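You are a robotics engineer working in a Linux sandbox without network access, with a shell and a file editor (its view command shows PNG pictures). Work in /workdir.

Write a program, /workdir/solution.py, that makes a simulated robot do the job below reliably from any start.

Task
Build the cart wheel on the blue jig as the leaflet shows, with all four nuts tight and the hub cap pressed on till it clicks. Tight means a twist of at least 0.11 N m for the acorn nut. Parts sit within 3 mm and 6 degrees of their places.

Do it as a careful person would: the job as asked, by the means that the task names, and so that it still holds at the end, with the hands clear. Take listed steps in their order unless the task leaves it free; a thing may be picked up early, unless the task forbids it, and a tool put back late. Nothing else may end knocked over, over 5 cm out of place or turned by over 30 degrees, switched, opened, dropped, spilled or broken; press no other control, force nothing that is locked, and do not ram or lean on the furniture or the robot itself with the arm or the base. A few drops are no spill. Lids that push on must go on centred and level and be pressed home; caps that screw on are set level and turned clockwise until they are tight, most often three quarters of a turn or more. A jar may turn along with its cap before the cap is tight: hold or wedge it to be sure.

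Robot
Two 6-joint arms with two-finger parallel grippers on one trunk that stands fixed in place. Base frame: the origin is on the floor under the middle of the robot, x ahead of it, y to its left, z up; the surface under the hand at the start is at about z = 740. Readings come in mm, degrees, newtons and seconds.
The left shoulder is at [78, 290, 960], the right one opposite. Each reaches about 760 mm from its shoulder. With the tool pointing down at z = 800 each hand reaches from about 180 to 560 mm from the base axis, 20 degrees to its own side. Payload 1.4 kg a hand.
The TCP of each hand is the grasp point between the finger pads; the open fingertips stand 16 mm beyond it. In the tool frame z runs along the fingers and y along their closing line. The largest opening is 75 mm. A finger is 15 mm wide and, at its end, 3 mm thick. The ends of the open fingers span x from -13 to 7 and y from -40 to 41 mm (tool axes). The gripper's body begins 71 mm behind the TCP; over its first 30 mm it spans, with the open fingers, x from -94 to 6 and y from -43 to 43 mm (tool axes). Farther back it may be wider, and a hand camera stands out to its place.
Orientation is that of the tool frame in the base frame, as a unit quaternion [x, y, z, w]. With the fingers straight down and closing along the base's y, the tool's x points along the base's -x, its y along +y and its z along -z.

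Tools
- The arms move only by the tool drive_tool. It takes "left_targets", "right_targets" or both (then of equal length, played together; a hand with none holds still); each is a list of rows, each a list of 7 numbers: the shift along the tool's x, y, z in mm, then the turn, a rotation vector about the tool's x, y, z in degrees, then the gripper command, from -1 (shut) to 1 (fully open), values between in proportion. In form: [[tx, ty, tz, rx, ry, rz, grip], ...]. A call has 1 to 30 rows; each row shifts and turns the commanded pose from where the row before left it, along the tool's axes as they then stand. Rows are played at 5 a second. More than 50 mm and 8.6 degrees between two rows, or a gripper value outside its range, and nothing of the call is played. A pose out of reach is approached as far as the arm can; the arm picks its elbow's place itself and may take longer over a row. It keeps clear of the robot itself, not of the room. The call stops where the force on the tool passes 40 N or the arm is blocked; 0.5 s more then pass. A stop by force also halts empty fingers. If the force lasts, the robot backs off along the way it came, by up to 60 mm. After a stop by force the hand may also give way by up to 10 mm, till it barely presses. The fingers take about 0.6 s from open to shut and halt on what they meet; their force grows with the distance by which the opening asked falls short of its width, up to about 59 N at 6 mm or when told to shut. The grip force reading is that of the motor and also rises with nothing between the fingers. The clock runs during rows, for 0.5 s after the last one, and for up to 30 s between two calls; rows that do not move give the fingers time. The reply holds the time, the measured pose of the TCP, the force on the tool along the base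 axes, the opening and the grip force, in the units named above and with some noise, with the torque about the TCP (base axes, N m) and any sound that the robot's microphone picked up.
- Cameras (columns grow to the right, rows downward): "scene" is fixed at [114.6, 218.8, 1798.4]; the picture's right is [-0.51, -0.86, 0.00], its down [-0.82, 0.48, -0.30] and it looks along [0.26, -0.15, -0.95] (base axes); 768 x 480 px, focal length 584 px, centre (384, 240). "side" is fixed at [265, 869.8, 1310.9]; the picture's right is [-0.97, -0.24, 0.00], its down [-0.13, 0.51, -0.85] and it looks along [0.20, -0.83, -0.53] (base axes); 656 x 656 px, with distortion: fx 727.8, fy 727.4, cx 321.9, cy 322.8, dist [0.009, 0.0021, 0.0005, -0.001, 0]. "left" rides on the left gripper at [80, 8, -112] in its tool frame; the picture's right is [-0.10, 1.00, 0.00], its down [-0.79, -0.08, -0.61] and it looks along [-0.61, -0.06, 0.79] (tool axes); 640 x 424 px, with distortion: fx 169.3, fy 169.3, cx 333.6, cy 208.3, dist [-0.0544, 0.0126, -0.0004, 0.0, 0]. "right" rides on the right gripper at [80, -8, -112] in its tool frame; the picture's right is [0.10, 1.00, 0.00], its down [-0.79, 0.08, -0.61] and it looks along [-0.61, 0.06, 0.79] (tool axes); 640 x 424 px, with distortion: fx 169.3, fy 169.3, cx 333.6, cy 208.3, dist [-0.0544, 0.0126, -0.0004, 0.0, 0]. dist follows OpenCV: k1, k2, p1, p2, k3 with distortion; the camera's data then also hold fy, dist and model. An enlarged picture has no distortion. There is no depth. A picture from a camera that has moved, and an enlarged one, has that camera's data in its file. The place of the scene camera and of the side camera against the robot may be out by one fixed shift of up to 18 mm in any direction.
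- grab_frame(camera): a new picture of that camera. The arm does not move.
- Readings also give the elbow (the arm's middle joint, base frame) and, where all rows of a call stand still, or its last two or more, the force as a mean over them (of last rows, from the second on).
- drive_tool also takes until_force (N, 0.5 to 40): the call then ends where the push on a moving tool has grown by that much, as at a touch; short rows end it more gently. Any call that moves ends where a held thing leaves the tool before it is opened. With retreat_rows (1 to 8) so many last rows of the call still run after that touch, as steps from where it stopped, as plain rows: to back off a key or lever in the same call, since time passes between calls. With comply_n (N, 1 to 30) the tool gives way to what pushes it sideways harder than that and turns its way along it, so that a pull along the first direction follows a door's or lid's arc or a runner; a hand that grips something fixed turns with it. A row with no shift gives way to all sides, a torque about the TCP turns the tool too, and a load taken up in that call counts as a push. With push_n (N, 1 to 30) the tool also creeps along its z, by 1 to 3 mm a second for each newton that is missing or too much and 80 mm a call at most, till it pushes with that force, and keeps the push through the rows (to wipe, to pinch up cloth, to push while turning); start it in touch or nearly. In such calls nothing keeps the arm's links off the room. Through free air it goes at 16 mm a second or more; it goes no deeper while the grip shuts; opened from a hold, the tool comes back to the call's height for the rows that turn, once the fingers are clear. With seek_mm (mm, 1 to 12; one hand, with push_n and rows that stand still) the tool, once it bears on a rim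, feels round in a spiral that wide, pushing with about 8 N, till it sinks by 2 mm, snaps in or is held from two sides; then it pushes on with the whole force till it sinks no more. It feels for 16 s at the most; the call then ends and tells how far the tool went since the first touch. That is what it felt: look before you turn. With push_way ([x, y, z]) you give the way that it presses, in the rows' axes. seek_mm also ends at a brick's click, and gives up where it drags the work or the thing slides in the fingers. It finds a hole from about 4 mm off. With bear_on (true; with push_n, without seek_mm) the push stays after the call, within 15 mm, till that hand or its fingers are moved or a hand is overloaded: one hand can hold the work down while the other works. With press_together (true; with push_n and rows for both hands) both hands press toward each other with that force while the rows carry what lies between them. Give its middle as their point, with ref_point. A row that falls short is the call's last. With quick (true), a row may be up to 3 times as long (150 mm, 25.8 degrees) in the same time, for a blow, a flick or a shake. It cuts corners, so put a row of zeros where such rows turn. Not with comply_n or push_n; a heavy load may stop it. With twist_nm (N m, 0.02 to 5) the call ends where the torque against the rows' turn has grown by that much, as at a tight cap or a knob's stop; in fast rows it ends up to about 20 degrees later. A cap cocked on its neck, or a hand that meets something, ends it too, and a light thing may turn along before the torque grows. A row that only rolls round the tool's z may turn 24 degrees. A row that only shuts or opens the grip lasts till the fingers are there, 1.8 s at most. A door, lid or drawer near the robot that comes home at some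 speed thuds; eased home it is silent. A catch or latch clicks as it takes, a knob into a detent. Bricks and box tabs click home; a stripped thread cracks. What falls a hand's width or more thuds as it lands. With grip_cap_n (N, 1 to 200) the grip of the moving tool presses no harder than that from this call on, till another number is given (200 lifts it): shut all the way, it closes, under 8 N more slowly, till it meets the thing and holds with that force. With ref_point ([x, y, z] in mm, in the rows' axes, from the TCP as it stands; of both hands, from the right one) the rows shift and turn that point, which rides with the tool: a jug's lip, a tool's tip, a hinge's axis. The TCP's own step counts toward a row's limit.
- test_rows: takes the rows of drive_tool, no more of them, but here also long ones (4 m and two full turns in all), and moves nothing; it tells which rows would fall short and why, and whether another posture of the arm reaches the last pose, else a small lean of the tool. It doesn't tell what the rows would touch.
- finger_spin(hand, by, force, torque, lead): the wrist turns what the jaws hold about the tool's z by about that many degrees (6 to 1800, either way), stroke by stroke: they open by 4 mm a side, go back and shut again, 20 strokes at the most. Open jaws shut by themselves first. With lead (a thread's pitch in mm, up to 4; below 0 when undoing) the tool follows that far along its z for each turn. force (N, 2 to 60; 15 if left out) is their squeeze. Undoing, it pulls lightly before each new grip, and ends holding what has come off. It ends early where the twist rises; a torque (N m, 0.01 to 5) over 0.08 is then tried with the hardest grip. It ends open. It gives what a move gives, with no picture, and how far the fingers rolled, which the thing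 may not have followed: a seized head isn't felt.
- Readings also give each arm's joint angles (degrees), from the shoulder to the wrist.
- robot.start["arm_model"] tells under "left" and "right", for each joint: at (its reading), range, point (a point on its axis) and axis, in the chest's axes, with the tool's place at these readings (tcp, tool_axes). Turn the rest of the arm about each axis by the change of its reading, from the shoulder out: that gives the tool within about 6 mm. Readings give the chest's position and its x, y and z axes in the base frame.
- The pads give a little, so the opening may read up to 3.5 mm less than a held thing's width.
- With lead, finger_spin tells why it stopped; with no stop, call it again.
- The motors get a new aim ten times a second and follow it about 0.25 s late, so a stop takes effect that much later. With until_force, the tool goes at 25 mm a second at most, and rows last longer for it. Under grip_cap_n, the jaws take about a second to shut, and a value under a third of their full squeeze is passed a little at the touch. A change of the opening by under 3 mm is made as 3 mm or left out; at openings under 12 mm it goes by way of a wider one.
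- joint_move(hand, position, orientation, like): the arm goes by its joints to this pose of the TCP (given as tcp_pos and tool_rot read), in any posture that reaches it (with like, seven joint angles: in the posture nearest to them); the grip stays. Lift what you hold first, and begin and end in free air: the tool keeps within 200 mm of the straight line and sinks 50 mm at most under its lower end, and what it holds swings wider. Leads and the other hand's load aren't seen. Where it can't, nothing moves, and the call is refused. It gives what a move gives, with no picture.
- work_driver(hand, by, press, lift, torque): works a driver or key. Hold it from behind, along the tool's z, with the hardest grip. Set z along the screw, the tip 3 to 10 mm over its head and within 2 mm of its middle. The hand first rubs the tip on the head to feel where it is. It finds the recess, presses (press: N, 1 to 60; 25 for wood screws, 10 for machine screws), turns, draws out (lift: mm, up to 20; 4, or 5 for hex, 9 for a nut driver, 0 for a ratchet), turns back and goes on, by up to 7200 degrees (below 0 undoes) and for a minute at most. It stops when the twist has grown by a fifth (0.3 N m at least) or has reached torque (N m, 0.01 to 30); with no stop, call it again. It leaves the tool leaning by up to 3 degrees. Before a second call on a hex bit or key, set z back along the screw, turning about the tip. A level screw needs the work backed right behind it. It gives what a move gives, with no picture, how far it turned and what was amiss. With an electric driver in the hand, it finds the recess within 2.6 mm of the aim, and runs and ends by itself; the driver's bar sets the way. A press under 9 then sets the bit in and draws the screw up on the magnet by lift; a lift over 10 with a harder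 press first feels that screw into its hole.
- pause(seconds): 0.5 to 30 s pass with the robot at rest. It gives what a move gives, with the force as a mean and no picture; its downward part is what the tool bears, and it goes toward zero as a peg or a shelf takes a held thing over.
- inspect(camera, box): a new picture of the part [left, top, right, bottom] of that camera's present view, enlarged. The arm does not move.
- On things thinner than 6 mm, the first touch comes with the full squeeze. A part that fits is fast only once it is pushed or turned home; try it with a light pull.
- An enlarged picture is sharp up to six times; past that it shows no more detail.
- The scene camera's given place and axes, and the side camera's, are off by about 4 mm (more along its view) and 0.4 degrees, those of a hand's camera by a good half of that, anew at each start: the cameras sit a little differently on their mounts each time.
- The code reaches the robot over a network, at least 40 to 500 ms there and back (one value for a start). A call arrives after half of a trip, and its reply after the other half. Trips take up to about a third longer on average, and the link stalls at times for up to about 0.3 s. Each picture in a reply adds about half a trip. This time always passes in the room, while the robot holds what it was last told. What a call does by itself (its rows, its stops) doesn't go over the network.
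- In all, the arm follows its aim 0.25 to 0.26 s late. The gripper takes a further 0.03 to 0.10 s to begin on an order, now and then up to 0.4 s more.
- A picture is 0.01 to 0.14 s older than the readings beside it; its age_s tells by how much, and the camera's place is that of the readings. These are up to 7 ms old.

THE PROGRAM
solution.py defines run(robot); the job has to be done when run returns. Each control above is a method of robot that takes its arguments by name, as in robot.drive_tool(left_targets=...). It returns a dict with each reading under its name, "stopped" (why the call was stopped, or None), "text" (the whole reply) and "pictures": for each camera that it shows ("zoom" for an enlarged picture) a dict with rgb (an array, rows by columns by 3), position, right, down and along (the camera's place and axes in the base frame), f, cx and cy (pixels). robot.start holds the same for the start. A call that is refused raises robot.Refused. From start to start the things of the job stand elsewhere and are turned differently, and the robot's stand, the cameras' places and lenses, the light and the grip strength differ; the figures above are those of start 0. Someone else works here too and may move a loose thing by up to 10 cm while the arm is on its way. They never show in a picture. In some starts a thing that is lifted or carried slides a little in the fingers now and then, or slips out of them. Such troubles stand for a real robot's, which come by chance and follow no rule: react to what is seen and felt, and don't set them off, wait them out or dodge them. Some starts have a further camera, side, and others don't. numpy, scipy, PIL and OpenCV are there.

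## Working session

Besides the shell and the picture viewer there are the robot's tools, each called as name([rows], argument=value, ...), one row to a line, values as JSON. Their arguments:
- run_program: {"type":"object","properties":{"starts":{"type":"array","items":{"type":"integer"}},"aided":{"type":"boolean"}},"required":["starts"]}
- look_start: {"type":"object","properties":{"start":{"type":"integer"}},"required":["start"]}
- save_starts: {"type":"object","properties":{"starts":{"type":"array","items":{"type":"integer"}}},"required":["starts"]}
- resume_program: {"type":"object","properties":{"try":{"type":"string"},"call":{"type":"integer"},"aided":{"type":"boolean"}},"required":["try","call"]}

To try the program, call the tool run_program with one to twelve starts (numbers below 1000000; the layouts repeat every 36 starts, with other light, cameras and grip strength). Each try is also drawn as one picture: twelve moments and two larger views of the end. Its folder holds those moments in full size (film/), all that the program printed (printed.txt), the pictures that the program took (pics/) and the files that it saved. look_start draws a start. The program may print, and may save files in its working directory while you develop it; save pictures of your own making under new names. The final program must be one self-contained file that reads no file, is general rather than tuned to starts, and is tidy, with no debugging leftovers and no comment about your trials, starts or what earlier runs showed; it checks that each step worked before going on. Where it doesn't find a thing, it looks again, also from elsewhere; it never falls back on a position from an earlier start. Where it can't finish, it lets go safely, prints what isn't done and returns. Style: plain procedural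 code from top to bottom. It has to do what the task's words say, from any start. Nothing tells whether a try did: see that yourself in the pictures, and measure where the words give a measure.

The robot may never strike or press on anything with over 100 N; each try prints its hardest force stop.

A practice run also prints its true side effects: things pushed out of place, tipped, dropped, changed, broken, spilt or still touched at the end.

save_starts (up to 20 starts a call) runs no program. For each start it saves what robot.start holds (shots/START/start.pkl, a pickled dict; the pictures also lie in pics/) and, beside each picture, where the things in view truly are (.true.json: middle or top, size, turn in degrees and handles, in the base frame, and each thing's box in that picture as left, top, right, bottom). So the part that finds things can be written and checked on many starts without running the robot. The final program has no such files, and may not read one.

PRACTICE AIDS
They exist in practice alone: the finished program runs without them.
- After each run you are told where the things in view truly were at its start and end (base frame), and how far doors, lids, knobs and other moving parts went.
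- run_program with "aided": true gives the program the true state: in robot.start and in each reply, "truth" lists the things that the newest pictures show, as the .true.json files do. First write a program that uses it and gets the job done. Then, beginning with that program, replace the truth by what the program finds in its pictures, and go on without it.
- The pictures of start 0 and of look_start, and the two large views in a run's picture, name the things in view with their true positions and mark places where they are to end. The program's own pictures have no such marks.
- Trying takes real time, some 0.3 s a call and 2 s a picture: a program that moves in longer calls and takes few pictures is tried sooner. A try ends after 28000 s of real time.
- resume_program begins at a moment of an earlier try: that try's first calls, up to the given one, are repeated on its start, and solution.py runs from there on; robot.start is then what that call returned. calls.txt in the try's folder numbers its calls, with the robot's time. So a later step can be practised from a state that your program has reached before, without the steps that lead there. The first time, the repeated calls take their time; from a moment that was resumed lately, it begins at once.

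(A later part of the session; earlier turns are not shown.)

View /workdir/runs/060_start33/film.png

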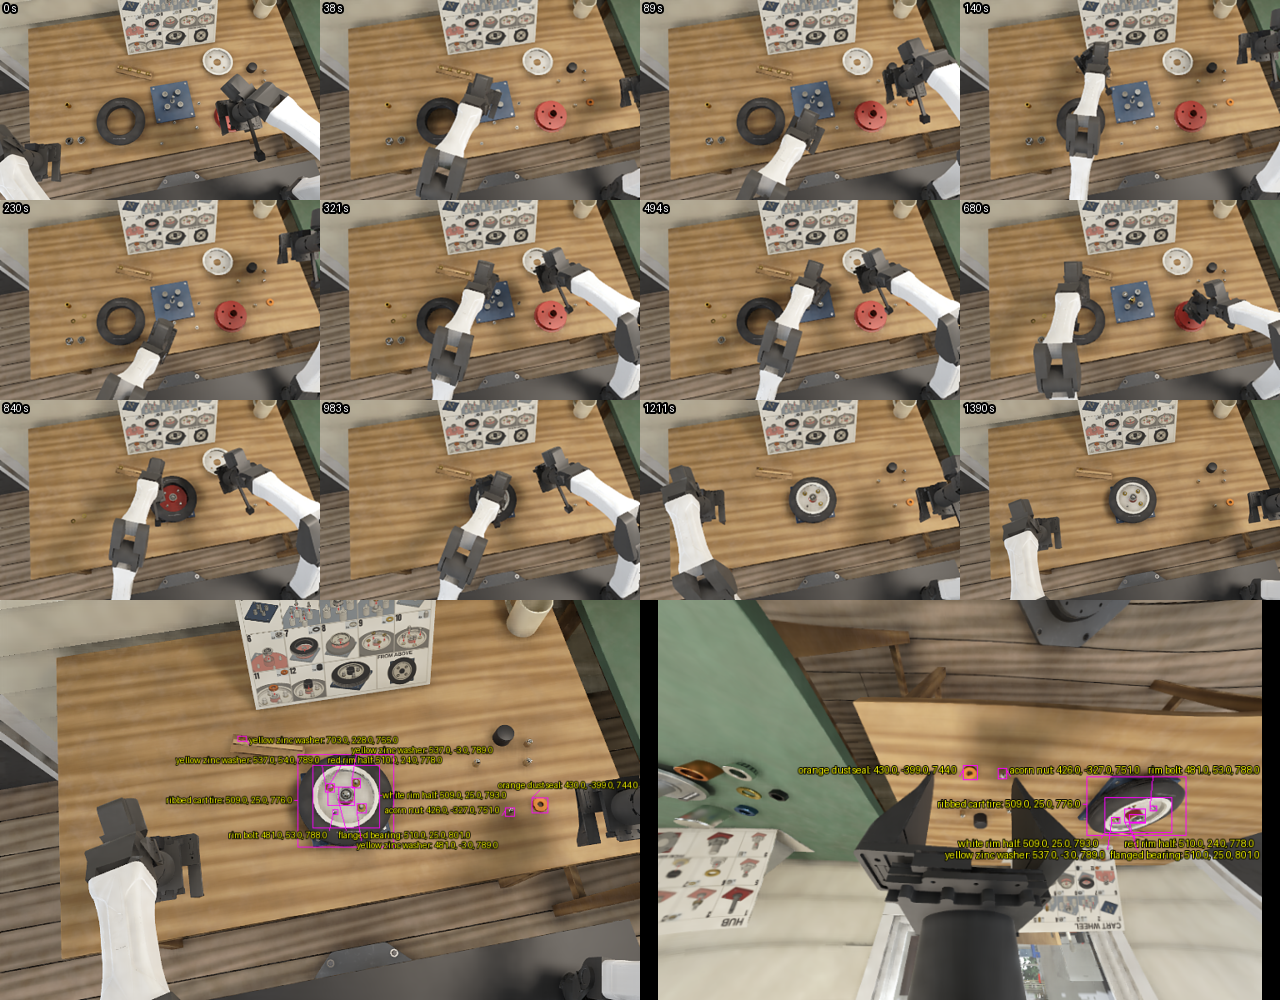

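View /workdir/runs/060_start34/film.png

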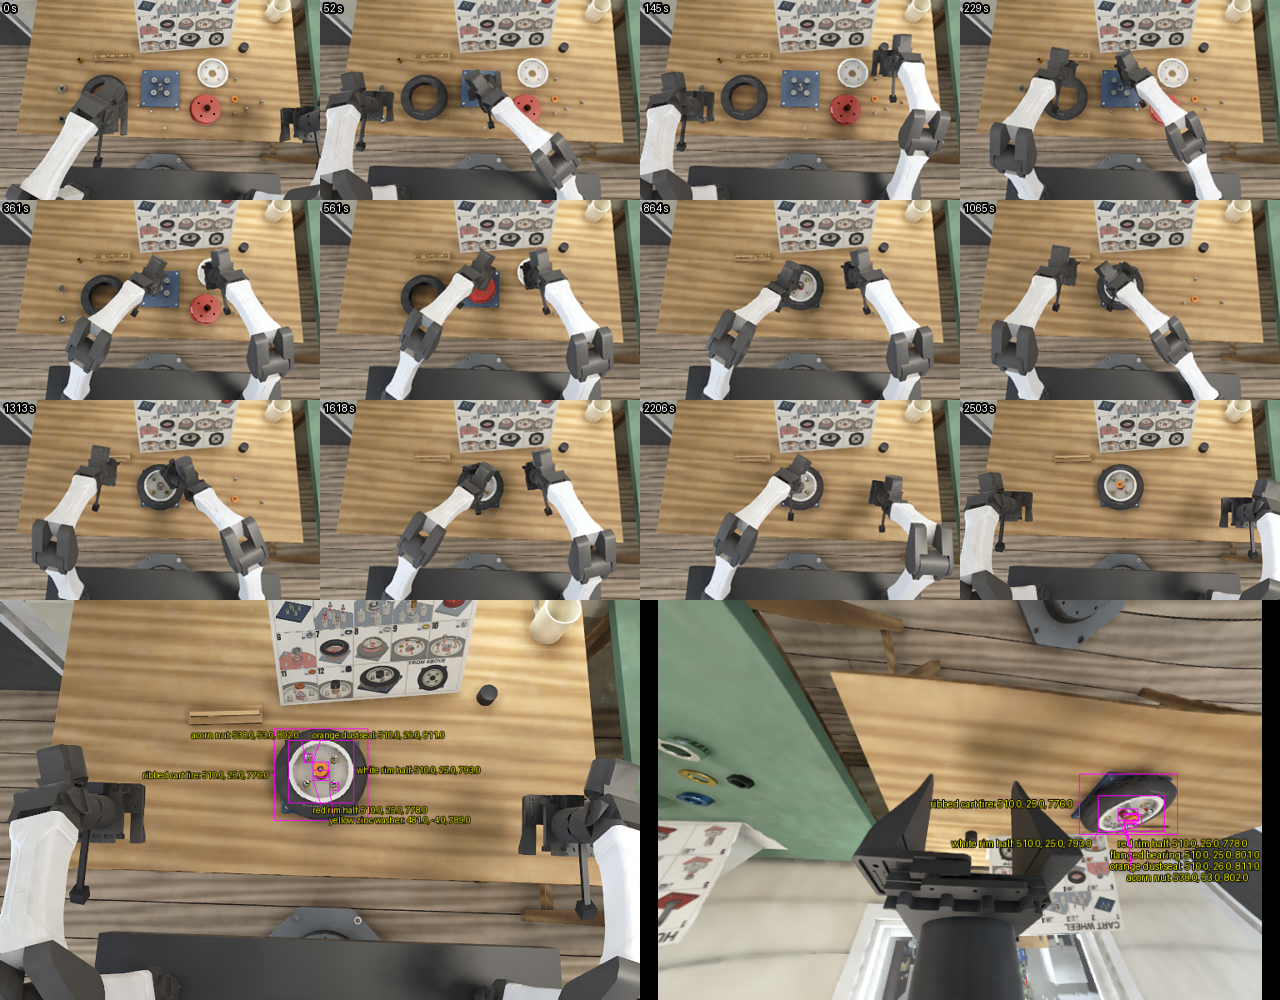

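```bash
cd /workdir; wc -l src/*; cat final.sh st build.sh lg; ls dev; ls runs/060_start33 runs/060_start34
```

```text
    53 src/dbg.py
    94 src/p1_geom.py
   302 src/p2_arm.py
   263 src/p3_vision.py
   159 src/p4_shapes.py
   170 src/p5_setup.py
   243 src/p6_survey.py
   356 src/p7_pick.py
   612 src/p8_place.py
  2252 total
#!/bin/bash
cd /workdir; cat src/p[0-9]*.py | grep -v '  #D$' > solution.py; python -m py_compile solution.py && grep -n "dbg\|DEV" solution.py; wc -l solution.py
#!/bin/bash
# st UPTO [run/state] : builds the stepwise program; prints the call to resume from
cd /workdir; (echo "UPTO=$1; FROM='$2'"; cat dev/steps.py) > /tmp/e.py; ./build.sh /tmp/e.py
[ -n "$2" ] && python -c "import pickle;print('call',pickle.load(open('runs/$2.pkl','rb'))[2])"; true
#!/bin/bash
# build.sh [experiment.py]
cd /workdir; cat src/p[0-9]*.py src/dbg.py "$@" > solution.py; python -m py_compile solution.py
#!/bin/bash
# lg [run] : log of the newest (or given) run, squeezed
r=${1:-$(ls -t /workdir/runs | head -1)}; cat /workdir/runs/$r/log.txt | sed 's/  */ /g; s/\[ /[/g; s/ \]/]/g; s/np.float64//g; s/np.int64//g' | cut -c1-${W:-260}; tail -n 6 /workdir/runs/$r/printed.txt
basic.py
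close.py
dims.py
e10.py
e11.py
e12.py
e13.py
e14.py
e15.py
e16.py
e17.py
e18.py
e19.py
e2.py
e20.py
e21.py
e3.py
e4.py
e5.py
e6.py
e7.py
e8.py
e9.py
e_body.py
e_cap.py
fall.py
fits.py
kin.py
lint.py
m1.py
m10.py
m2.py
m3.py
m4.py
m5.py
m6.py
m7.py
m8.py
m9.py
off.py
pics.py
plot.py
poses1.pkl
poses13.pkl
poses15.pkl
poses3.pkl
pushes.py
scans.py
sends.py
show.py
stats.py
steps.py
vis.py
wstat.py
runs/060_start33:
calls.txt
film
film.png
pics
printed.txt
solution.py

runs/060_start34:
calls.txt
film
film.png
pics
printed.txt
solution.py
```

```bash
cd /workdir; cat src/p1_geom.py src/p2_arm.py
```

```text
"""Builds the cart wheel on the blue jig. Lengths are in mm, angles in degrees, forces in N."""
import itertools
from collections import namedtuple
from contextlib import suppress

import cv2
import numpy as np
from numpy.linalg import inv, norm
from scipy.linalg import block_diag
from scipy.spatial import ConvexHull
from scipy.spatial.transform import Rotation

cv2.setNumThreads(1)

TABLE = 740.0
SIDE = {'left': 1, 'right': -1}
OTHER = {'left': 'right', 'right': 'left'}
RAD = np.pi / 180

world = {}      # the robot, the jig, the loose parts and the parts that are built in
arms = {}       # what is known of each arm


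class Trouble(Exception):
    """A step that cannot be finished."""


class Slip(Trouble):
    """A held part has left the fingers."""


# ---------------------------------------------------------------- geometry

def rx(a):
    c, s = np.cos(a * RAD), np.sin(a * RAD)
    return np.array([[1, 0, 0], [0, c, -s], [0, s, c]])


def ry(a):
    c, s = np.cos(a * RAD), np.sin(a * RAD)
    return np.array([[c, 0, s], [0, 1, 0], [-s, 0, c]])


def rz(a):
    c, s = np.cos(a * RAD), np.sin(a * RAD)
    return np.array([[c, -s, 0], [s, c, 0], [0, 0, 1]])


def pose(rot=None, at=(0, 0, 0)):
    out = np.eye(4)
    out[:3, 3] = at
    if rot is not None:
        out[:3, :3] = rot
    return out


def shift(x=0.0, y=0.0, z=0.0):
    return pose(at=(x, y, z))


def apply(frame, points):
    return np.asarray(points, float) @ frame[:3, :3].T + frame[:3, 3]


def twist(six):
    return pose(Rotation.from_rotvec(six[3:], degrees=True).as_matrix(), six[:3])


def untwist(frame):
    return np.r_[frame[:3, 3], Rotation.from_matrix(frame[:3, :3]).as_rotvec(degrees=True)]


def unit(v):
    return v / (norm(v, axis=-1, keepdims=True) + 1e-12)


def wrap(angle, period=360.0):
    return (angle + period / 2) % period - period / 2


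def yaw_of(frame):
    """Turn about the vertical, for upright parts and for hands whose closing line is level."""
    return np.arctan2(-frame[0, 1], frame[1, 1]) / RAD


def pointing(yaw, tilt):
    """Fingers down, their tips leaning by tilt towards the heading yaw."""
    return rz(yaw) @ ry(180 - tilt)


def blend(a, b, share):
    step = untwist(inv(a) @ b)
    return a @ twist(step * share)


# ---------------------------------------------------------------- the arms

LOWEST = np.array([-140, -80, 26, -83, 8, -110.0])
HIGHEST = np.array([165, 112, 168, 83, 172, 110.0])
FRICTION = np.array([0.5, 1.7, 0.9, 0.9, 0.7, 0.75])        # how far each joint trails its aim
SCATTER = np.array([0.1, 0.22, 0.3, 0.2, 0.16, 0.2])        # how well each joint makes a small step
STIFFNESS = np.array([80, 80, 80, 10, 10, 10.0]) * RAD      # N m for each degree
ERROR_SIZES = np.r_[30, 30, 6, 0.02, 0.02, 4, [3] * 6, [3] * 6, [0.2] * 6, [1.0] * 6]
MIDDLE = np.array([30, 45, 70, 40, 90, 0.0])


def links(hand, q):
    """The frames of the six joints and of the tool, as the motors read them."""
    s = SIDE[hand]
    steps = [pose(rz(-s * q[0]), (60, 300 * s, 960)), pose(ry(q[1]), (20, 0, 0)), pose(ry(q[2]), (0, 0, 264)),
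             pose(ry(q[3]), (-60, 0, 245)), pose(rx(-s * (q[4] - 90)), (0, 0, 74)), pose(rz(-s * q[5])),
             shift(44, 0, 166.3)]
    return list(itertools.accumulate(steps, np.matmul))


def jacobian(hand, q, point):
    """Shift of the point and turn of the tool for one degree of each joint."""
    f, s = links(hand, q), SIDE[hand]
    axes = np.array([-s * f[0][:3, 2], f[1][:3, 1], f[2][:3, 1], f[3][:3, 1], -s * f[4][:3, 0], -s * f[5][:3, 2]])
    levers = point - np.array([frame[:3, 3] for frame in f[:6]])
    return np.vstack([np.cross(axes, levers).T * RAD, axes.T])


def solve_joints(hand, tool):
    s, rot = SIDE[hand], tool[:3, :3]
    wrist = tool[:3, 3] - rot @ [44, 0, 166.3] - [60, 300 * s, 960]
    swing = np.arctan2(wrist[1], wrist[0]) / RAD
    rot = rz(-swing) @ rot
    pitch, side = np.arctan2(rot[0, 2], rot[2, 2]) / RAD % 360, -np.arcsin(rot[1, 2]) / RAD
    rot = rx(-side) @ ry(-pitch) @ rot
    out, up = norm(wrist[:2]) - 20 - 74 * np.sin(pitch * RAD), wrist[2] - 74 * np.cos(pitch * RAD)
    upper, fore = 264, np.hypot(60, 245)
    bend = np.arccos(np.clip((out ** 2 + up ** 2 - upper ** 2 - fore ** 2) / (2 * upper * fore), -1, 1))
    shoulder = (np.arctan2(out, up) - np.arctan2(fore * np.sin(bend), upper + fore * np.cos(bend))) / RAD
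    elbow = (bend + np.arctan2(60, 245)) / RAD
    roll = np.arctan2(rot[1, 0], rot[0, 0]) / RAD
    return np.array([-s * swing, shoulder, elbow, pitch - shoulder - elbow, 90 - s * side, -s * roll])


def error_terms(hand, q, play):
    """The arm's errors: of its foot, of its joints (zero, play, scale) and of its hand."""
    e = arms[hand]['errors']
    return twist(e[:6]), e[6:12] - e[18:24] * play + e[24:] * (q - MIDDLE) / 100, twist(e[12:18])


def model_pose(hand, q, play):
    foot, joints, palm = error_terms(hand, q, play)
    return foot @ links(hand, q + joints)[-1] @ palm


def hand_pose(hand):
    """Where the fingers truly are, as far as known."""
    arm = arms[hand]
    return arm['patch'] @ model_pose(hand, arm['q'], arm['play'])


def joints_for(hand, target):
    arm = arms[hand]
    foot, _, palm = error_terms(hand, MIDDLE, 0)
    q = solve_joints(hand, inv(arm['patch'] @ foot) @ target @ inv(palm))
    return q - error_terms(hand, q, arm['play'])[1]


def joint_room(hand, target):
    q = joints_for(hand, target)
    return min((q - LOWEST).min(), (HIGHEST - q).min())


def fit_errors(hand):
    """Fits the arm's errors to all poses that its camera has measured against the jig."""
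    arm = arms[hand]
    spread = np.array([0.4, 0.4, 0.4, 0.12, 0.12, 0.12])
    for _ in range(4):
        normal, right = np.diag(ERROR_SIZES ** -2.0), -arm['errors'] / ERROR_SIZES ** 2
        for q, play, seen in arm['sightings']:
            foot, joints, _ = error_terms(hand, q, play)
            here = model_pose(hand, q, play)
            miss = untwist(inv(here) @ world['jig']['pose'] @ seen) / spread
            local = np.kron(np.eye(2), here[:3, :3].T)
            by_foot = np.eye(6)
            by_foot[:3, 3:] = np.cross(np.eye(3), here[:3, 3] - foot[:3, 3]).T * RAD
            by_joint = (local @ np.kron(np.eye(2), foot[:3, :3])
                        @ jacobian(hand, q + joints, apply(inv(foot), here[:3, 3])))
            rows = np.hstack([local @ by_foot, by_joint, np.eye(6), -by_joint * play, by_joint * (q - MIDDLE) / 100])
            rows /= spread[:, None]
            weight = 1 / (1 + miss @ miss / 30)
            normal += weight * rows.T @ rows
            right += weight * rows.T @ miss
        arm['errors'] = arm['errors'] + np.linalg.solve(normal, right)


def read_tool(reply, hand):
    return pose(Rotation.from_quat(reply[hand + '_tool_rot']).as_matrix(), reply[hand + '_tcp_pos'])


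def read_joints(reply, hand):
    """The joint readings, with their rounding made good from the tool's pose."""
    q, tool = np.array(reply[hand + '_joint angles'])[[0, 1, 3, 4, 5, 6]], read_tool(reply, hand)
    here = links(hand, q)[-1]
    rows = jacobian(hand, q, here[:3, 3])
    miss = np.r_[tool[:3, 3] - here[:3, 3], untwist(tool @ inv(here))[3:]]
    return q + np.linalg.solve(rows.T @ rows + np.eye(6), rows.T @ miss)


def take_readings(reply):
    for hand, arm in arms.items():
        q = read_joints(reply, hand)
        arm['play'], arm['q'] = np.clip(arm['play'] + (q - arm['q']) / 0.17, -1, 1), q
        arm['width'] = reply[hand + '_grip_width']
        arm['force'] = np.array(reply[hand + '_wrist_force'])
        arm['moment'] = np.array(reply[hand + '_moment'])


def rows_between(a, b, opening, quick):
    step = untwist(inv(a) @ b)
    n = int(max(norm(step[:3]) / 48, norm(step[3:]) / 8.3) / (3 if quick else 1)) + 1
    stops = [blend(a, b, i / n) for i in range(n + 1)]
    return [[*map(float, untwist(inv(p) @ r)), float(opening / 37.5 - 1)] for p, r in zip(stops, stops[1:])]


def regain(hand):
    """After rows that fell short, brings the arm to a known aim close to where it is."""
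    arm, robot = arms[hand], world['robot']
    for lift in (0, 15, 40, 80):
        tool = shift(lift / 2, lift / 2 * SIDE[hand], lift) @ links(hand, arm['q'])[-1]
        q = solve_joints(hand, tool)
        try:
            take_readings(robot.joint_move(hand=hand, position=tool[:3, 3].tolist(), like=np.insert(q, 2, 0).tolist(),
                                           orientation=Rotation.from_matrix(tool[:3, :3]).as_quat().tolist()))
        except robot.Refused:
            continue
        arm['aim'], arm['side'] = q, np.zeros(6)
        return
    raise Trouble(f'the {hand} arm is stuck')


def send(hand, aims, opening=None, **options):
    """Plays joint aims, one a row. The opening is one value or one for each aim."""
    arm = arms[hand]
    openings = np.broadcast_to(arm['opening'] if opening is None else opening, len(aims))
    tools = [links(hand, q)[-1] for q in [arm['aim'], *aims]]
    rows = [row for a, b, o in zip(tools, tools[1:], openings) for row in rows_between(a, b, o, options.get('quick'))]
    arm['aim'], arm['opening'] = aims[-1], openings[-1]
    for first in range(0, len(rows), 30):
        reply = world['robot'].drive_tool(**{hand + '_targets': rows[first:first + 30]}, **options)
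        take_readings(reply)
        world['heard'] += [line for line in reply['text'].splitlines() if line.startswith('heard')]
        if reply['stopped']:
            arm['aim'], arm['side'] = arm['q'], np.zeros(6)
            break
        if 'out of reach' in reply['text']:
            regain(hand)
            break
    if arm['held']:
        kind = arm['held']['kind']
        least = GRIPS[kind].width - GRIPS[kind].slack - (3.5 if kind in SLANTS else 0.5)
        if 'left the tool' in str(reply['stopped']) or arm['width'] < least:
            raise Slip(f'the {kind} has slipped out of the fingers')


def bend(hand, point, force, q=None):
    """How far the aims must lie beyond the joints for a point of the hand to press with that force."""
    return jacobian(hand, arms[hand]['q'] if q is None else q, point)[:3].T @ force / RAD / 1000 / STIFFNESS


def burden(hand):
    """How far the aims must lead to carry what the hand holds."""
    held = arms[hand]['held']
    return bend(hand, place_of(held)[:3, 3], [0, 0, WEIGHTS.get(held['kind'], 0)]) if held else np.zeros(6)


def trail(hand, side):
    """How far the aims must lead for the joints to move to these sides."""
    back, forth = arms[hand]['lead']
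    return (forth + back) / 2 + side * (forth - back) / 2 + burden(hand)


def learn_trail(hand, slid, rate):
    """Joints that have just slid to rest show how far they trail."""
    arm = arms[hand]
    behind = arm['aim'] - arm['q'] - burden(hand)
    for j in np.flatnonzero(slid):
        way, side = int(arm['side'][j] > 0), arm['side'][j]
        found = np.clip(behind[j], side * FRICTION[j] - 2.5, side * FRICTION[j] + 2.5)
        arm['lead'][[way, 1 - way], j] += rate * (found - arm['lead'][way, j]) * np.array([1, 0.4])


def follow(hand, path, opening=None, extra=0.0, free=True, **options):
    """Takes the joints along a path, their aims leading by what friction takes, plus extra."""
    arm = arms[hand]
    aims, turned_at, run = [], arm['q'].copy(), np.zeros(6)
    for q, more in zip(path, np.broadcast_to(extra, (len(path), 6))):
        going = abs(q - turned_at) > 0.12
        side = np.where(going, np.sign(q - turned_at), arm['side'])
        run = run * (side == arm['side']) + going * abs(q - turned_at)
        arm['side'], turned_at = side, np.where(going, q, turned_at)
        aims.append(q + trail(hand, arm['side']) + more)
    send(hand, aims, opening, **options)
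    if free:
        learn_trail(hand, run > 0.7, 0.4)


def eased(n):
    return (1 - np.cos(np.arange(1, n + 1) * np.pi / n)) / 2


def line_to(hand, start, end, pace):
    """Joint path of a straight, eased move; pace is the mean step of a row."""
    step = untwist(inv(start) @ end)
    n = int(max(norm(step[:3]) / pace, norm(step[3:]) / min(5, pace / 3))) + 2
    path = [joints_for(hand, blend(start, end, share)) for share in eased(n)]
    return [np.clip(q, LOWEST - [0, 0, 8, 3, 3, 4], HIGHEST + 3) for q in path]


def move(hand, *targets, pace=25, opening=None, free=True):
    stops = [hand_pose(hand), *targets]
    path = [q for a, b in zip(stops, stops[1:]) for q in line_to(hand, a, b, pace)]
    follow(hand, path + path[-1:], opening, free=free)


def miss_of(hand, target, point):
    """Shift of a point of the hand, and turn, that would bring the hand to the target."""
    here = hand_pose(hand)
    return np.r_[apply(target, point) - apply(here, point), untwist(target @ inv(here))[3:]]


def nudge(hand, miss, point, allowed):
    """One small correction, by those joints that promise to leave the least of the miss."""
    arm = arms[hand]
    rows = jacobian(hand, arm['q'], apply(hand_pose(hand), point)) / allowed[:, None]
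    miss = miss / allowed
    best = (np.inf,)
    for chosen in itertools.product((False, True), repeat=6):
        chosen = np.array(chosen)
        if chosen.any():
            part = rows[:, chosen]
            step = np.linalg.solve(part.T @ part + 0.01 * np.eye(chosen.sum()), part.T @ miss)
            cost = norm(miss - part @ step) ** 2 + 0.5 * norm(part * SCATTER[chosen]) ** 2
            if cost < best[0]:
                best = (cost, chosen, step)
    _, chosen, step = best
    before, goal = arm['q'], arm['q'].copy()
    goal[chosen] += step
    arm['side'][chosen] = np.sign(step)
    aim = goal + trail(hand, arm['side'] * chosen)
    send(hand, [aim, aim])
    arm['asked'] = goal - before  #D
    learn_trail(hand, chosen & ((abs(arm['q'] - before) > 0.22) | (abs(goal - before) > 0.45)), 0.4)


def settle(hand, target, point=(0, 0, 0), allowed=(1, 1, 1, 1.5, 1.5, 1.5), tries=6):
    """Corrects the hand's pose until each part of its miss is about within what is allowed."""
    allowed = np.array(allowed, float)
    for _ in range(tries):
        miss = miss_of(hand, target, point)
        if norm(miss / allowed) < 1.3:
            return True
        nudge(hand, miss, point, allowed)
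    return norm(miss_of(hand, target, point) / allowed) < 1.3


def set_fingers(hand, opening, rows=3, **options):
    send(hand, [arms[hand]['aim']] * rows, opening, **options)


def relax(hand, opening=None):
    """Takes the strain out of the joints, and then sets the fingers."""
    arm = arms[hand]
    arm['side'] = np.zeros(6)
    rest = arm['q'] + trail(hand, arm['side'])
    send(hand, [rest] * 5, [arm['opening']] * 2 + [arm['opening'] if opening is None else opening] * 3)


def shoulder_way(hand, point):
    """The point's shift for each mm that the shoulder alone lowers it, and the joints' turn for that."""
    column = jacobian(hand, arms[hand]['q'], point)[:3, 1]
    return column / -column[2], np.eye(6)[1] / -column[2]


def sink(hand, point, depth):
    """Lowers the point by the shoulder alone, the other joints resting."""
    arm = arms[hand]
    arm['side'] = np.eye(6)[1]
    first, step = arm['q'] + trail(hand, arm['side']), shoulder_way(hand, point)[1] * depth
    send(hand, [first + step * share for share in (0, 0.25, 0.5, 0.75, 1, 1)])


def touch_down(hand, point, gap):
    """Lowers the point until the hand stops following, and leaves it resting there."""
    for depth in (max(gap, 0) + 4, 5, 5):
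        before = hand_pose(hand)[2, 3]
        sink(hand, point, depth)
        dbg('   touch', depth, before - hand_pose(hand)[2, 3])  #D
        if before - hand_pose(hand)[2, 3] < depth - 2.5:
            break
    relax(hand)
```

```bash
cd /workdir; cat src/p3_vision.py src/p4_shapes.py
```

```text
# ---------------------------------------------------------------- seeing

def camera_frame(picture):
    u, _, v = np.linalg.svd(np.array([picture['right'], picture['down'], picture['along']]).T)
    return pose(u @ v, picture['position'])


def pixels(view, points):
    """Array positions of points given in the camera's frame."""
    return points[..., :2] / np.maximum(points[..., 2:], 1.0) * view['f'] + view['centre']


def look(hand, point, span):
    """An enlarged picture, about span wide at the point; None if the point is out of sight."""
    arm = arms[hand]
    lens = arm['lens']
    seen = apply(inv(hand_pose(hand) @ arm['mount']), point)
    ray = seen[:2] / max(seen[2], 1.0)
    r2 = min(ray @ ray, 4.0)
    middle = ray * (1 + lens['k'][0] * r2 + lens['k'][1] * r2 ** 2) * lens['f'] + lens['centre']
    if not ((middle > 0) & (middle < lens['size'])).all():
        return None
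    half = lens['size'] / 2 * np.clip(span * lens['f'] * norm(seen) / seen[2] ** 2 / lens['size'][0], 1 / 6, 0.99)
    middle = np.clip(middle, half, lens['size'] - half)
    return picture_of(hand, [int(v) for v in (*(middle - half), *(middle + half))])


def picture_of(hand, box):
    arm = arms[hand]
    picture = world['robot'].inspect(camera=hand, box=box)['pictures']['zoom']
    return {'hand': hand, 'pose': hand_pose(hand), 'mount': arm['mount'], 'width': arm['width'], 'slopes': {},
            'rgb': picture['rgb'], 'f': picture['f'], 'centre': np.array([picture['cx'], picture['cy']]) - 0.5}


def eye_of(view):
    return view['pose'] @ view['mount']


def in_picture(view, spots, border=3):
    return ((spots > border) & (spots < np.array(view['rgb'].shape[1::-1]) - 1 - border)).all(-1)


def sample(image, spots):
    spots = spots.astype('f4')
    return cv2.remap(image, spots[..., 0], spots[..., 1], cv2.INTER_LINEAR)


def slopes(view, blur):
    if blur not in view['slopes']:
        image = cv2.GaussianBlur(np.sqrt(view['rgb'].astype('f4') + 8) * 16, (0, 0), blur)
        view['slopes'][blur] = (cv2.Sobel(image, -1, 1, 0, scale=blur / 8), cv2.Sobel(image, -1, 0, 1, scale=blur / 8))
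    return view['slopes'][blur]


def contrast(view, blur, spots, normals):
    """Strength of the picture's edges at the spots, as far as they run square to the normals."""
    gx, gy = (sample(image, spots) for image in slopes(view, blur))
    nx, ny = normals[..., :1].astype('f4'), normals[..., 1:].astype('f4')
    return np.maximum(norm(gx * nx + gy * ny, axis=-1) - 0.7 * norm(gy * nx - gx * ny, axis=-1), 0)


def outline(shape, eye, spacing):
    """Points and tangents along a shape's edges, seen from the eye (all in the shape's frame)."""
    points, tangents = [], []
    for x, y, r, z in shape['rings']:
        n = int(np.clip(2 * np.pi * r / spacing, 10, 120))
        a = (np.arange(n) + 0.5) * 2 * np.pi / n
        points.append(np.c_[x + r * np.cos(a), y + r * np.sin(a), np.full(n, z)])
        tangents.append(np.c_[-np.sin(a), np.cos(a), np.zeros(n)])
    for x, y, *profile in shape['profiles']:
        (r, z), (dr, dz) = np.transpose(profile[:-1]), np.diff(profile, axis=0).T
        n = int(np.clip(2 * np.pi * r.mean() / spacing, 10, 120))
        a = (np.arange(n)[:, None] + 0.5) * 2 * np.pi / n
        facing = ((eye[0] - x) * np.cos(a) + (eye[1] - y) * np.sin(a) - r) * dz - (eye[2] - z) * dr > 0
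        turn, corner = np.nonzero(facing[:, 1:] != facing[:, :-1])
        a, r, z = a[turn, 0], r[corner + 1], z[corner + 1]
        points.append(np.c_[x + r * np.cos(a), y + r * np.sin(a), z])
        tangents.append(np.c_[-np.sin(a), np.cos(a), np.zeros(len(a))])
    lines = list(shape['lines'])
    for x, y, r, low, high in shape['sides']:
        towards = np.arctan2(eye[1] - y, eye[0] - x)
        aside = np.arccos(min(1, r / np.hypot(eye[0] - x, eye[1] - y)))
        for a in (towards - aside, towards + aside):
            lines.append([np.array([x + r * np.cos(a), y + r * np.sin(a), z]) for z in (low, high)])
    for x, y, z, r in shape['balls']:
        away = np.array([x, y, z]) - eye
        right = unit(np.cross(away, [0, 0, 1]))
        up = unit(np.cross(right, away))
        a = np.linspace(0.2, np.pi - 0.2, int(np.clip(np.pi * r / spacing, 5, 30)))[:, None]
        points.append([x, y, z] + r * (np.cos(a) * right + np.sin(a) * up))
        tangents.append(np.cos(a) * up - np.sin(a) * right)
    for a, b in lines:
        n = int(np.clip(norm(b - a) / spacing, 2, 24))
        points.append(a + (np.arange(n)[:, None] + 1) / (n + 1) * (b - a))
        tangents.append(np.tile(unit(b - a), (n, 1)))
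    return np.vstack(points), np.vstack(tangents)


def hidden(points, eye, shape, margin):
    """Which points the shape, grown by the margin, hides from the eye (all in the shape's frame)."""
    way = eye - points + 1e-7
    out = np.zeros(len(points), bool)
    if shape['tubes']:
        x, y, inner, outer, low, high = np.array(shape['tubes'], float).T
        ox, oy, dx, dy, dz = points[:, :1] - x, points[:, 1:2] - y, way[:, :1], way[:, 1:2], way[:, 2:]
        flat = dx ** 2 + dy ** 2
        middle = -(ox * dx + oy * dy) / flat
        nearest = ox ** 2 + oy ** 2 - middle ** 2 * flat
        half = np.sqrt(np.maximum((outer + margin) ** 2 - nearest, 0) / flat)
        a, b = (low - margin - points[:, 2:]) / dz, (high + margin - points[:, 2:]) / dz
        enter = np.maximum(np.maximum(np.minimum(a, b), middle - half), 0)
        leave = np.minimum(np.minimum(np.maximum(a, b), middle + half), 1)
        farthest = nearest + flat * np.maximum((enter - middle) ** 2, (leave - middle) ** 2)
        out |= ((leave > enter) & ((inner == 0) | (farthest > (inner - margin) ** 2))).any(1)
    for planes in shape['hulls']:
        rate = way @ planes[:, :3].T
        cross = (margin - planes[:, 3] - points @ planes[:, :3].T) / rate
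        out |= np.where(rate > 0, cross, 1).min(1) > np.where(rate < 0, cross, 0).max(1)
    return out


def place_of(thing, views=()):
    """A thing's pose. That of a held thing is kept against its hand."""
    if not thing['holder']:
        return thing['pose']
    own = [view['pose'] for view in views if view['hand'] == thing['holder']]
    return (own[0] if own else hand_pose(thing['holder'])) @ thing['pose']


def body_of(thing, views=()):
    """The frame in which a thing's shape is given."""
    return place_of(thing, views) @ thing['shape']['frame']


def visible_edges(view, thing, views, screens, spacing=7):
    """World points, pixel places and pixel normals of the edges of a thing that the view shows."""
    eye, place = eye_of(view), body_of(thing, views)
    local_eye = apply(inv(place), eye[:3, 3])
    points, tangents = outline(thing['shape'], local_eye, spacing * norm(local_eye) / view['f'])
    shown = ~hidden(points, local_eye, thing['shape'], -0.2)
    points, tangents = apply(place, points[shown]), tangents[shown] @ place[:3, :3].T
    seen = apply(inv(eye), points)
    spots = pixels(view, seen)
    shown = in_picture(view, spots) & (seen[:, 2] > 20)
    for other in screens:
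        if other is not thing and shown.any():
            back = inv(body_of(other, views))
            shown[shown] = ~hidden(apply(back, points[shown]), apply(back, eye[:3, 3]), other['shape'],
                                   other['shape']['margin'])
    along = unit(pixels(view, seen + 0.05 * tangents @ eye[:3, :3]) - spots)[shown]
    return points[shown], spots[shown], np.c_[-along[:, 1], along[:, 0]]


def nearest_edges(view, spots, normals, reach):
    """Distance along each normal to the likeliest edge, and how sure that edge is."""
    steps = np.arange(-2 * reach - 2, 2 * reach + 3) / 2
    blur = 1.0 if reach < 5 else 1.5 if reach < 10 else 2.5
    g = contrast(view, blur, spots[:, None] + steps[:, None] * normals[:, None], normals[:, None])
    peak = (g[:, 1:-1] >= g[:, 2:]) & (g[:, 1:-1] > g[:, :-2])
    score = peak * np.minimum(g[:, 1:-1], 10) * np.exp(-0.85 * (steps[1:-1] / reach) ** 2)
    rows, best = np.arange(len(g)), score.argmax(1) + 1
    before, top, after = g[rows, best - 1], g[rows, best], g[rows, best + 1]
    distance = steps[best] + 0.25 * np.clip((before - after) / (before - 2 * top + after - 1e-9), -1, 1)
    return distance, np.clip(top / 2.2 - 0.6, 0, 1) * peak.any(1)


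def pose_rows(frame, points, pull):
    """Change of the pixel distances for a small twist of the frame that carries the points."""
    pull = pull @ frame[:3, :3]
    return np.hstack([pull, np.cross(apply(inv(frame), points), pull) * RAD])


def fit(views, things, free, screens=(), reaches=(10, 6, 3, 2, 2)):
    """Lays the things' edges on those of the views.

    free lists (view or thing, six spreads): these poses are corrected in place. Each thing and each view is told
    as 'match' which share of its edges was found, and as 'count' how many were in sight.
    """
    before = [item['pose'].copy() for item, _ in free]
    spreads = block_diag(*(np.diag(spread) if np.ndim(spread) == 1 else spread for _, spread in free))
    firm = inv(spreads @ spreads.T + 1e-6 * np.eye(len(spreads)))
    screens = [*things, *screens, *(fingers_of(view) for view in views)]
    for reach in reaches:
        found = []
        for view, thing in itertools.product(views, things):
            others = [s for s in screens if not (s['kind'] == thing['kind'] == 'fingers')]
            points, spots, normals = visible_edges(view, thing, views, others)
            if not len(points):
                continue
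            eye = eye_of(view)
            seen = apply(inv(eye), points)
            pull = np.c_[normals, -(normals * seen[:, :2]).sum(1) / seen[:, 2]] * view['f'] / seen[:, 2:]
            pull = pull @ eye[:3, :3].T
            rows = np.zeros((len(points), len(firm)))
            for k, (item, _) in enumerate(free):
                if item is thing:
                    rows[:, 6 * k:6 * k + 6] = pose_rows(place_of(thing, views), points, pull)
                elif 'hand' in item:
                    sign = int(item['hand'] == thing['holder']) - int(item is view)
                    rows[:, 6 * k:6 * k + 6] = sign * pose_rows(item['pose'], points, pull)
            owners = np.tile([id(view), id(thing)], (len(points), 1))
            found.append((rows, *nearest_edges(view, spots, normals, reach), owners))
        if not found:
            break
        rows, distance, sure, owners = (np.concatenate(column) for column in zip(*found))
        back = -np.concatenate([untwist(inv(start) @ item['pose']) for start, (item, _) in zip(before, free)])
        step, scale = np.zeros(len(firm)), max(reach / 3, 0.8)
        for _ in range(6):
            weight = 0.3 * sure / (1 + ((distance - rows @ step) / scale) ** 2) ** 2 / scale ** 2
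            step = np.linalg.solve(rows.T @ (rows * weight[:, None]) + firm, rows.T @ (weight * distance) + firm @ back)
        for k, (item, _) in enumerate(free):
            item['pose'] = item['pose'] @ twist(step[6 * k:6 * k + 6])
    for item in (*views, *things):
        good = (sure * (abs(distance - rows @ step) < 1.3))[(owners == id(item)).any(1)] if found else []
        item['count'], item['match'] = len(good), float(np.sum(good) / max(len(good), 8))


def sweep(views, things, shifts, screens=(), blur=2.0):
    """How well the things' edges show in the views for each of the shifts (world axes)."""
    total, count = np.zeros(len(shifts)), 0
    screens = [*things, *screens, *(fingers_of(view) for view in views if things[0]['kind'] != 'fingers')]
    for view in views:
        edges = [visible_edges(view, thing, views, screens) for thing in things]
        points, _, normals = (np.vstack(column) for column in zip(*edges))
        keep = np.linspace(0, len(points) - 1, min(len(points), 90)).astype(int)
        count += len(keep)
        back = inv(eye_of(view))
        for first in range(0, len(shifts) if len(keep) else 0, 2000):
            spots = pixels(view, apply(back, points[keep]) + shifts[first:first + 2000, None] @ back[:3, :3].T)
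            total[first:first + 2000] += np.minimum(contrast(view, blur, spots, normals[keep]) / 6, 1).sum(1)
    return total / max(count, 12)


def grid(*axes):
    """Shifts on a grid; each axis is (direction, reach, step)."""
    ranges = [np.arange(-int(reach / step), int(reach / step) + 1) * step for _, reach, step in axes]
    return np.stack(np.meshgrid(*ranges), -1).reshape(-1, len(axes)) @ np.array([way for way, _, _ in axes], float)


def level_grid(reach, step):
    return grid(((1, 0, 0), reach, step), ((0, 1, 0), reach, step))


def across_grid(view, point, reach, step):
    """Shifts square to the ray from the view's eye to the point."""
    ray = unit(point - eye_of(view)[:3, 3])
    right = unit(np.cross(ray, eye_of(view)[:3, 1]))
    return grid((right, reach, step), (np.cross(ray, right), reach, step))


def best_shift(views, things, shifts, screens=(), blur=2.0):
    scores = sweep(views, things, shifts, screens, blur) - 0.04 * norm(shifts, axis=1) / norm(shifts, axis=1).max()
    return shift(*shifts[scores.argmax()]), scores.max()


def on_plane(view, spots, height):
    """Where the rays through the spots meet the level plane at that height."""
    eye = eye_of(view)
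    spots = np.atleast_2d(spots)
    rays = np.c_[(spots - view['centre']) / view['f'], np.ones(len(spots))] @ eye[:3, :3].T
    return eye[:3, 3] + rays * (height - eye[2, 3]) / np.minimum(rays[:, 2:], -0.05)


# ---------------------------------------------------------------- the shapes

def shape(rings=(), sides=(), tubes=(), balls=(), lines=(), hulls=(), profiles=(), margin=0.5):
    """Edges and bodies. Rings are (r, z), sides (r, low, high), tubes (inner, outer, low, high), balls (z, r);
    a profile is a chain of (r, z) along a turned surface, of which only the outline shows."""
    def centred(items):
        return [(0, 0, *item) for item in items]
    return {'rings': centred(rings), 'sides': centred(sides), 'tubes': centred(tubes), 'balls': centred(balls),
            'lines': list(lines), 'hulls': [ConvexHull(corners).equations for corners in hulls],
            'profiles': centred(profiles), 'margin': margin, 'frame': np.eye(4)}


def merged(*shapes):
    lists = [key for key, value in shapes[0].items() if isinstance(value, list)]
    return {**shapes[0], **{key: [item for one in shapes for item in one[key]] for key in lists}}


def moved(one, x, y):
    out = {key: [(item[0] + x, item[1] + y, *item[2:]) for item in one[key]]
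           for key in ('rings', 'sides', 'tubes', 'balls', 'profiles')}
    out['lines'] = [(a + [x, y, 0], b + [x, y, 0]) for a, b in one['lines']]
    out['hulls'] = [np.c_[p[:, :3], p[:, 3] - p[:, :2] @ [x, y]] for p in one['hulls']]
    return {**one, **out}


def laid(one, foot, height, slope=0):
    """The shape lying on its side, with the middle of its foot at that x and height."""
    return {**one, 'frame': pose(ry(-90 - slope), (foot, 0, height))}


def corners(count, across, z, turn=0.0):
    a = (turn + (np.arange(count) + 0.5) * 360 / count) * RAD
    r = across / 2 / np.cos(np.pi / count)
    return np.c_[r * np.cos(a), r * np.sin(a), np.full(count, z)]


def loop(points):
    return [(points[i - 1], points[i]) for i in range(len(points))]


def hexagon(across, low, high):
    """A six-sided prism with its flats towards x."""
    foot, top = corners(6, across, low), corners(6, across, high)
    return shape(lines=loop(foot) + loop(top) + list(zip(foot, top)), hulls=[np.vstack([foot, top])])


def bore(r, low, high):
    return [(r + 1, high), (r, high), (r, low), (r + 1, low)]


def at_studs(one):
    return merged(*(moved(one, x, y) for x, y in STUDS))


STUDS = [(x, y) for x in (28.28, -28.28) for y in (-28.28, 28.28)]
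POST_TOP, PIN_TOP = 40.5, 72.3
PLATE = corners(4, 170, 10.0)
DISH = [(55, 0.4), (61.7, 0.4), (62.65, 1.4), (62.65, 13.25), (69.7, 13.25), (69.9, 14.6), (69.3, 15.4), (60.8, 15.4),
        (59.3, 12.8), (59.3, 3)]
DISH_WALL = [(59.6, 62.4, 1.2, 13), (60.4, 62.4, 12, 14.5), (60.9, 69.6, 13.4, 15.2)]
WASHER = [(4.8, 3), (4.4, 2.6), (4.4, 0.4), (4.8, 0), (9.07, 0), (9.47, 0.4), (9.47, 2.6), (9.07, 3)]
SEAL = [(10, 0), (15.1, 0), (16.06, 1), (16.06, 6.8), (15.1, 7.8), (7.2, 7.8), (6.37, 6.9), (6.37, 0)]
CAP = [(10, 0), (19.9, 0), (20.3, 0.4), (20.3, 27.7), (19.5, 30.7), (5, 30.7)]
SHOULDER = [(101.3, 32.2), (98.9, 34.9), (92, 39.9), (65.1, 41.5), (62.9, 39.2)]

SHAPES = {
    'jig': merged(
        shape(rings=[(4.1, PIN_TOP), (10, 12.8)], sides=[(5.9, 13, 70)], tubes=[(0, 5.9, 0, 71)],
              lines=loop(PLATE) + loop(corners(4, 170, 1.0)), hulls=[np.vstack([PLATE, corners(4, 170, 0.0)])]),
        at_studs(shape(rings=[(12.03, POST_TOP)], sides=[(12.03, 10, POST_TOP)], tubes=[(7.3, 12.03, 0, POST_TOP)],
                       lines=loop(corners(6, 13.55, POST_TOP, 30)))),
        *(moved(shape(lines=loop(corners(6, 10, 13.8))), x, y) for x in (72, -72) for y in (72, -72))),
    'bolt': merged(hexagon(13.05, 0.75, 5.3),
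                   shape(rings=[(2.95, 22.2)], sides=[(3.95, 6, 20)], tubes=[(0, 3.85, 0, 20.5)])),
    'lower bearing': shape(rings=[(16.47, 0.3), (11.77, 12), (8.47, 12), (7.04, 12)], sides=[(13.85, 4, 11)],
                           tubes=[(6.2, 14, 0, 11.2), (6.2, 16.3, 0.6, 2)]),
    'upper bearing': shape(rings=[(14, 0.7), (16.55, 11.5), (11.8, 12), (8.55, 12), (6.7, 12)], sides=[(14, 1, 9)],
                           tubes=[(6.2, 14, 0.7, 11.2), (6.2, 16.5, 10.3, 11.5)]),
    'spacer': shape(rings=[(9.3, 1.2), (9.3, 28), (6.15, 28.1)], sides=[(9.3, 2, 27)], tubes=[(6.15, 9.3, 1.2, 28)]),
    'red rim half': merged(
        shape(rings=[(70, 1.9), (62.4, 32.5), (14.05, 52.7)], sides=[(16.5, 36, 51)],
              tubes=[(60, 69.5, 0, 1.9), (14.05, 62.4, 0, 32.5), (14.05, 16.5, 0, 52)]),
        at_studs(shape(rings=[(4.75, 33.5)]))),
    'tyre': shape(profiles=[SHOULDER + [(r, 42 - z) for r, z in SHOULDER[::-1]] + SHOULDER[:2]],
                  tubes=[(63, 101, 10, 32), (63, 91, 2.8, 39.2), (65.3, 72, 1, 41)]),
    'white rim half': merged(
        shape(rings=[(17.5, 3)], profiles=[DISH, bore(17.5, 0, 3)], tubes=[(17.7, 62, -0.6, -0.4), *DISH_WALL]),
        at_studs(shape(rings=[(4.75, 3)], profiles=[bore(4.75, 0, 3)]))),
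    'washer': shape(profiles=[WASHER + WASHER[:2]], sides=[(9.47, 0, 3)], tubes=[(4.6, 9.3, 0.3, 2.7)]),
    'nut': merged(hexagon(14.15, 0, 16), shape(balls=[(16.2, 6.5)], tubes=[(0, 5.5, 0, 20)])),
    'seal': shape(profiles=[SEAL], rings=[(16.06, 6.9)], sides=[(16.06, 1, 6.8)], tubes=[(6.5, 15.9, 0.8, 7)]),
    'cap': shape(profiles=[CAP], sides=[(20.3, 1, 26.7)], tubes=[(0, 20, 0.4, 27.7), (0, 19.3, 1, 30.6)]),
}
FALLEN = {'fallen ' + kind: kind for kind in ('spacer', 'nut', 'bolt')}
SHAPES.update({
    'fallen spacer': laid(shape(rings=list(itertools.product((9.3, 6.15), (0, 28))), sides=[(9.3, 0, 28)],
                                tubes=[(6.15, 9.3, 0, 28)]), 14, 9.3),
    'fallen nut': laid(merged(SHAPES['nut'], shape(rings=[(3.8, 0)])), 11.3, 7.1),
    'fallen bolt': laid(SHAPES['bolt'], 15.5, 7.2, 9),
})
BUILT_SHAPES = {
    'white rim half': merged(shape(rings=[(17.5, 3)], profiles=[DISH], tubes=[(17.7, 62, 0, 2.8), *DISH_WALL]),
                             at_studs(shape(rings=[(4.75, 3)]))),
}

# One finger in the hand's frame, y counted from its pad: the tip, the part behind it, and its edges in the picture.
CORNER = np.array([4.0, 0, 16.8])
KNUCKLE = [[4.4, 0, -10.2], [4.4, 7.6, -10.2], [-30.5, 0, -10.2], [-29, 7.6, -10.2]]
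FINGER = [np.array([[4, 0, 16.9], [4.6, 2.5, 16.9], [-7.6, 0, 16.4], [-7.6, 2.5, 16.4], *KNUCKLE]),
          np.array([*KNUCKLE, [5, 0, -58], [5, 27, -52], [-70, 0, -58], [-66, 27, -52]])]
FINGER_EDGE = np.array([[4.67, 12.16, -22], [4.34, 7.56, -10.24], [4.6, 2.45, 16.93], [3.44, 0, 16.93],
                        [-7.57, -0.04, 16.44], [-28.56, 0.35, -8]])
PALM = np.array(list(itertools.product((-94, 8), (-50, 50), (-71, -190))), float)


def thing_of(kind, place, holder=None):
    return {'kind': kind, 'shape': SHAPES[kind], 'pose': place, 'holder': holder}


def both_fingers(points, width):
    return [(points + [0, width / 2, 0]) * [1, s, 1] for s in (1, -1)]


def finger_shape(width):
    return shape(lines=[edge for points in both_fingers(FINGER_EDGE, width) for edge in loop(points)[1:]])


def fingers_of(view):
    if 'fingers' not in view:
        hulls = [points for part in FINGER for points in both_fingers(part, view['width'])]
        view['fingers'] = {'kind': 'fingers', 'holder': view['hand'], 'pose': np.eye(4),
                           'shape': shape(hulls=[*hulls, PALM], margin=0.7)}
    return view['fingers']


def hand_points(hand, width):
    """Points all over the fingers, the palm and the camera."""
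    camera = arms[hand]['mount']
    bodies = [*(points for part in FINGER for points in both_fingers(part, width)), PALM,
              apply(camera, list(itertools.product((-16, 16), (-16, 16), (-26, 6))))]
    return np.vstack([(body[:, None] + body)[np.triu_indices(8)] / 2 for body in bodies])


def clearance(points, things):
    """The least distance of the points from the things and the table."""
    least = points[:, 2].min() - TABLE
    for thing in things:
        if norm(points - thing['pose'][:3, 3], axis=1).min() > 150:
            continue
        local = apply(inv(body_of(thing)), points)
        for x, y, inner, outer, low, high in thing['shape']['tubes']:
            r = np.hypot(local[:, 0] - x, local[:, 1] - y)
            gaps = [r - outer, (inner or -99) - r, low - local[:, 2], local[:, 2] - high]
            least = min(least, np.max(gaps, axis=0).min())
        for planes in thing['shape']['hulls']:
            least = min(least, (local @ planes[:, :3].T + planes[:, 3]).max(1).min())
    return least
```

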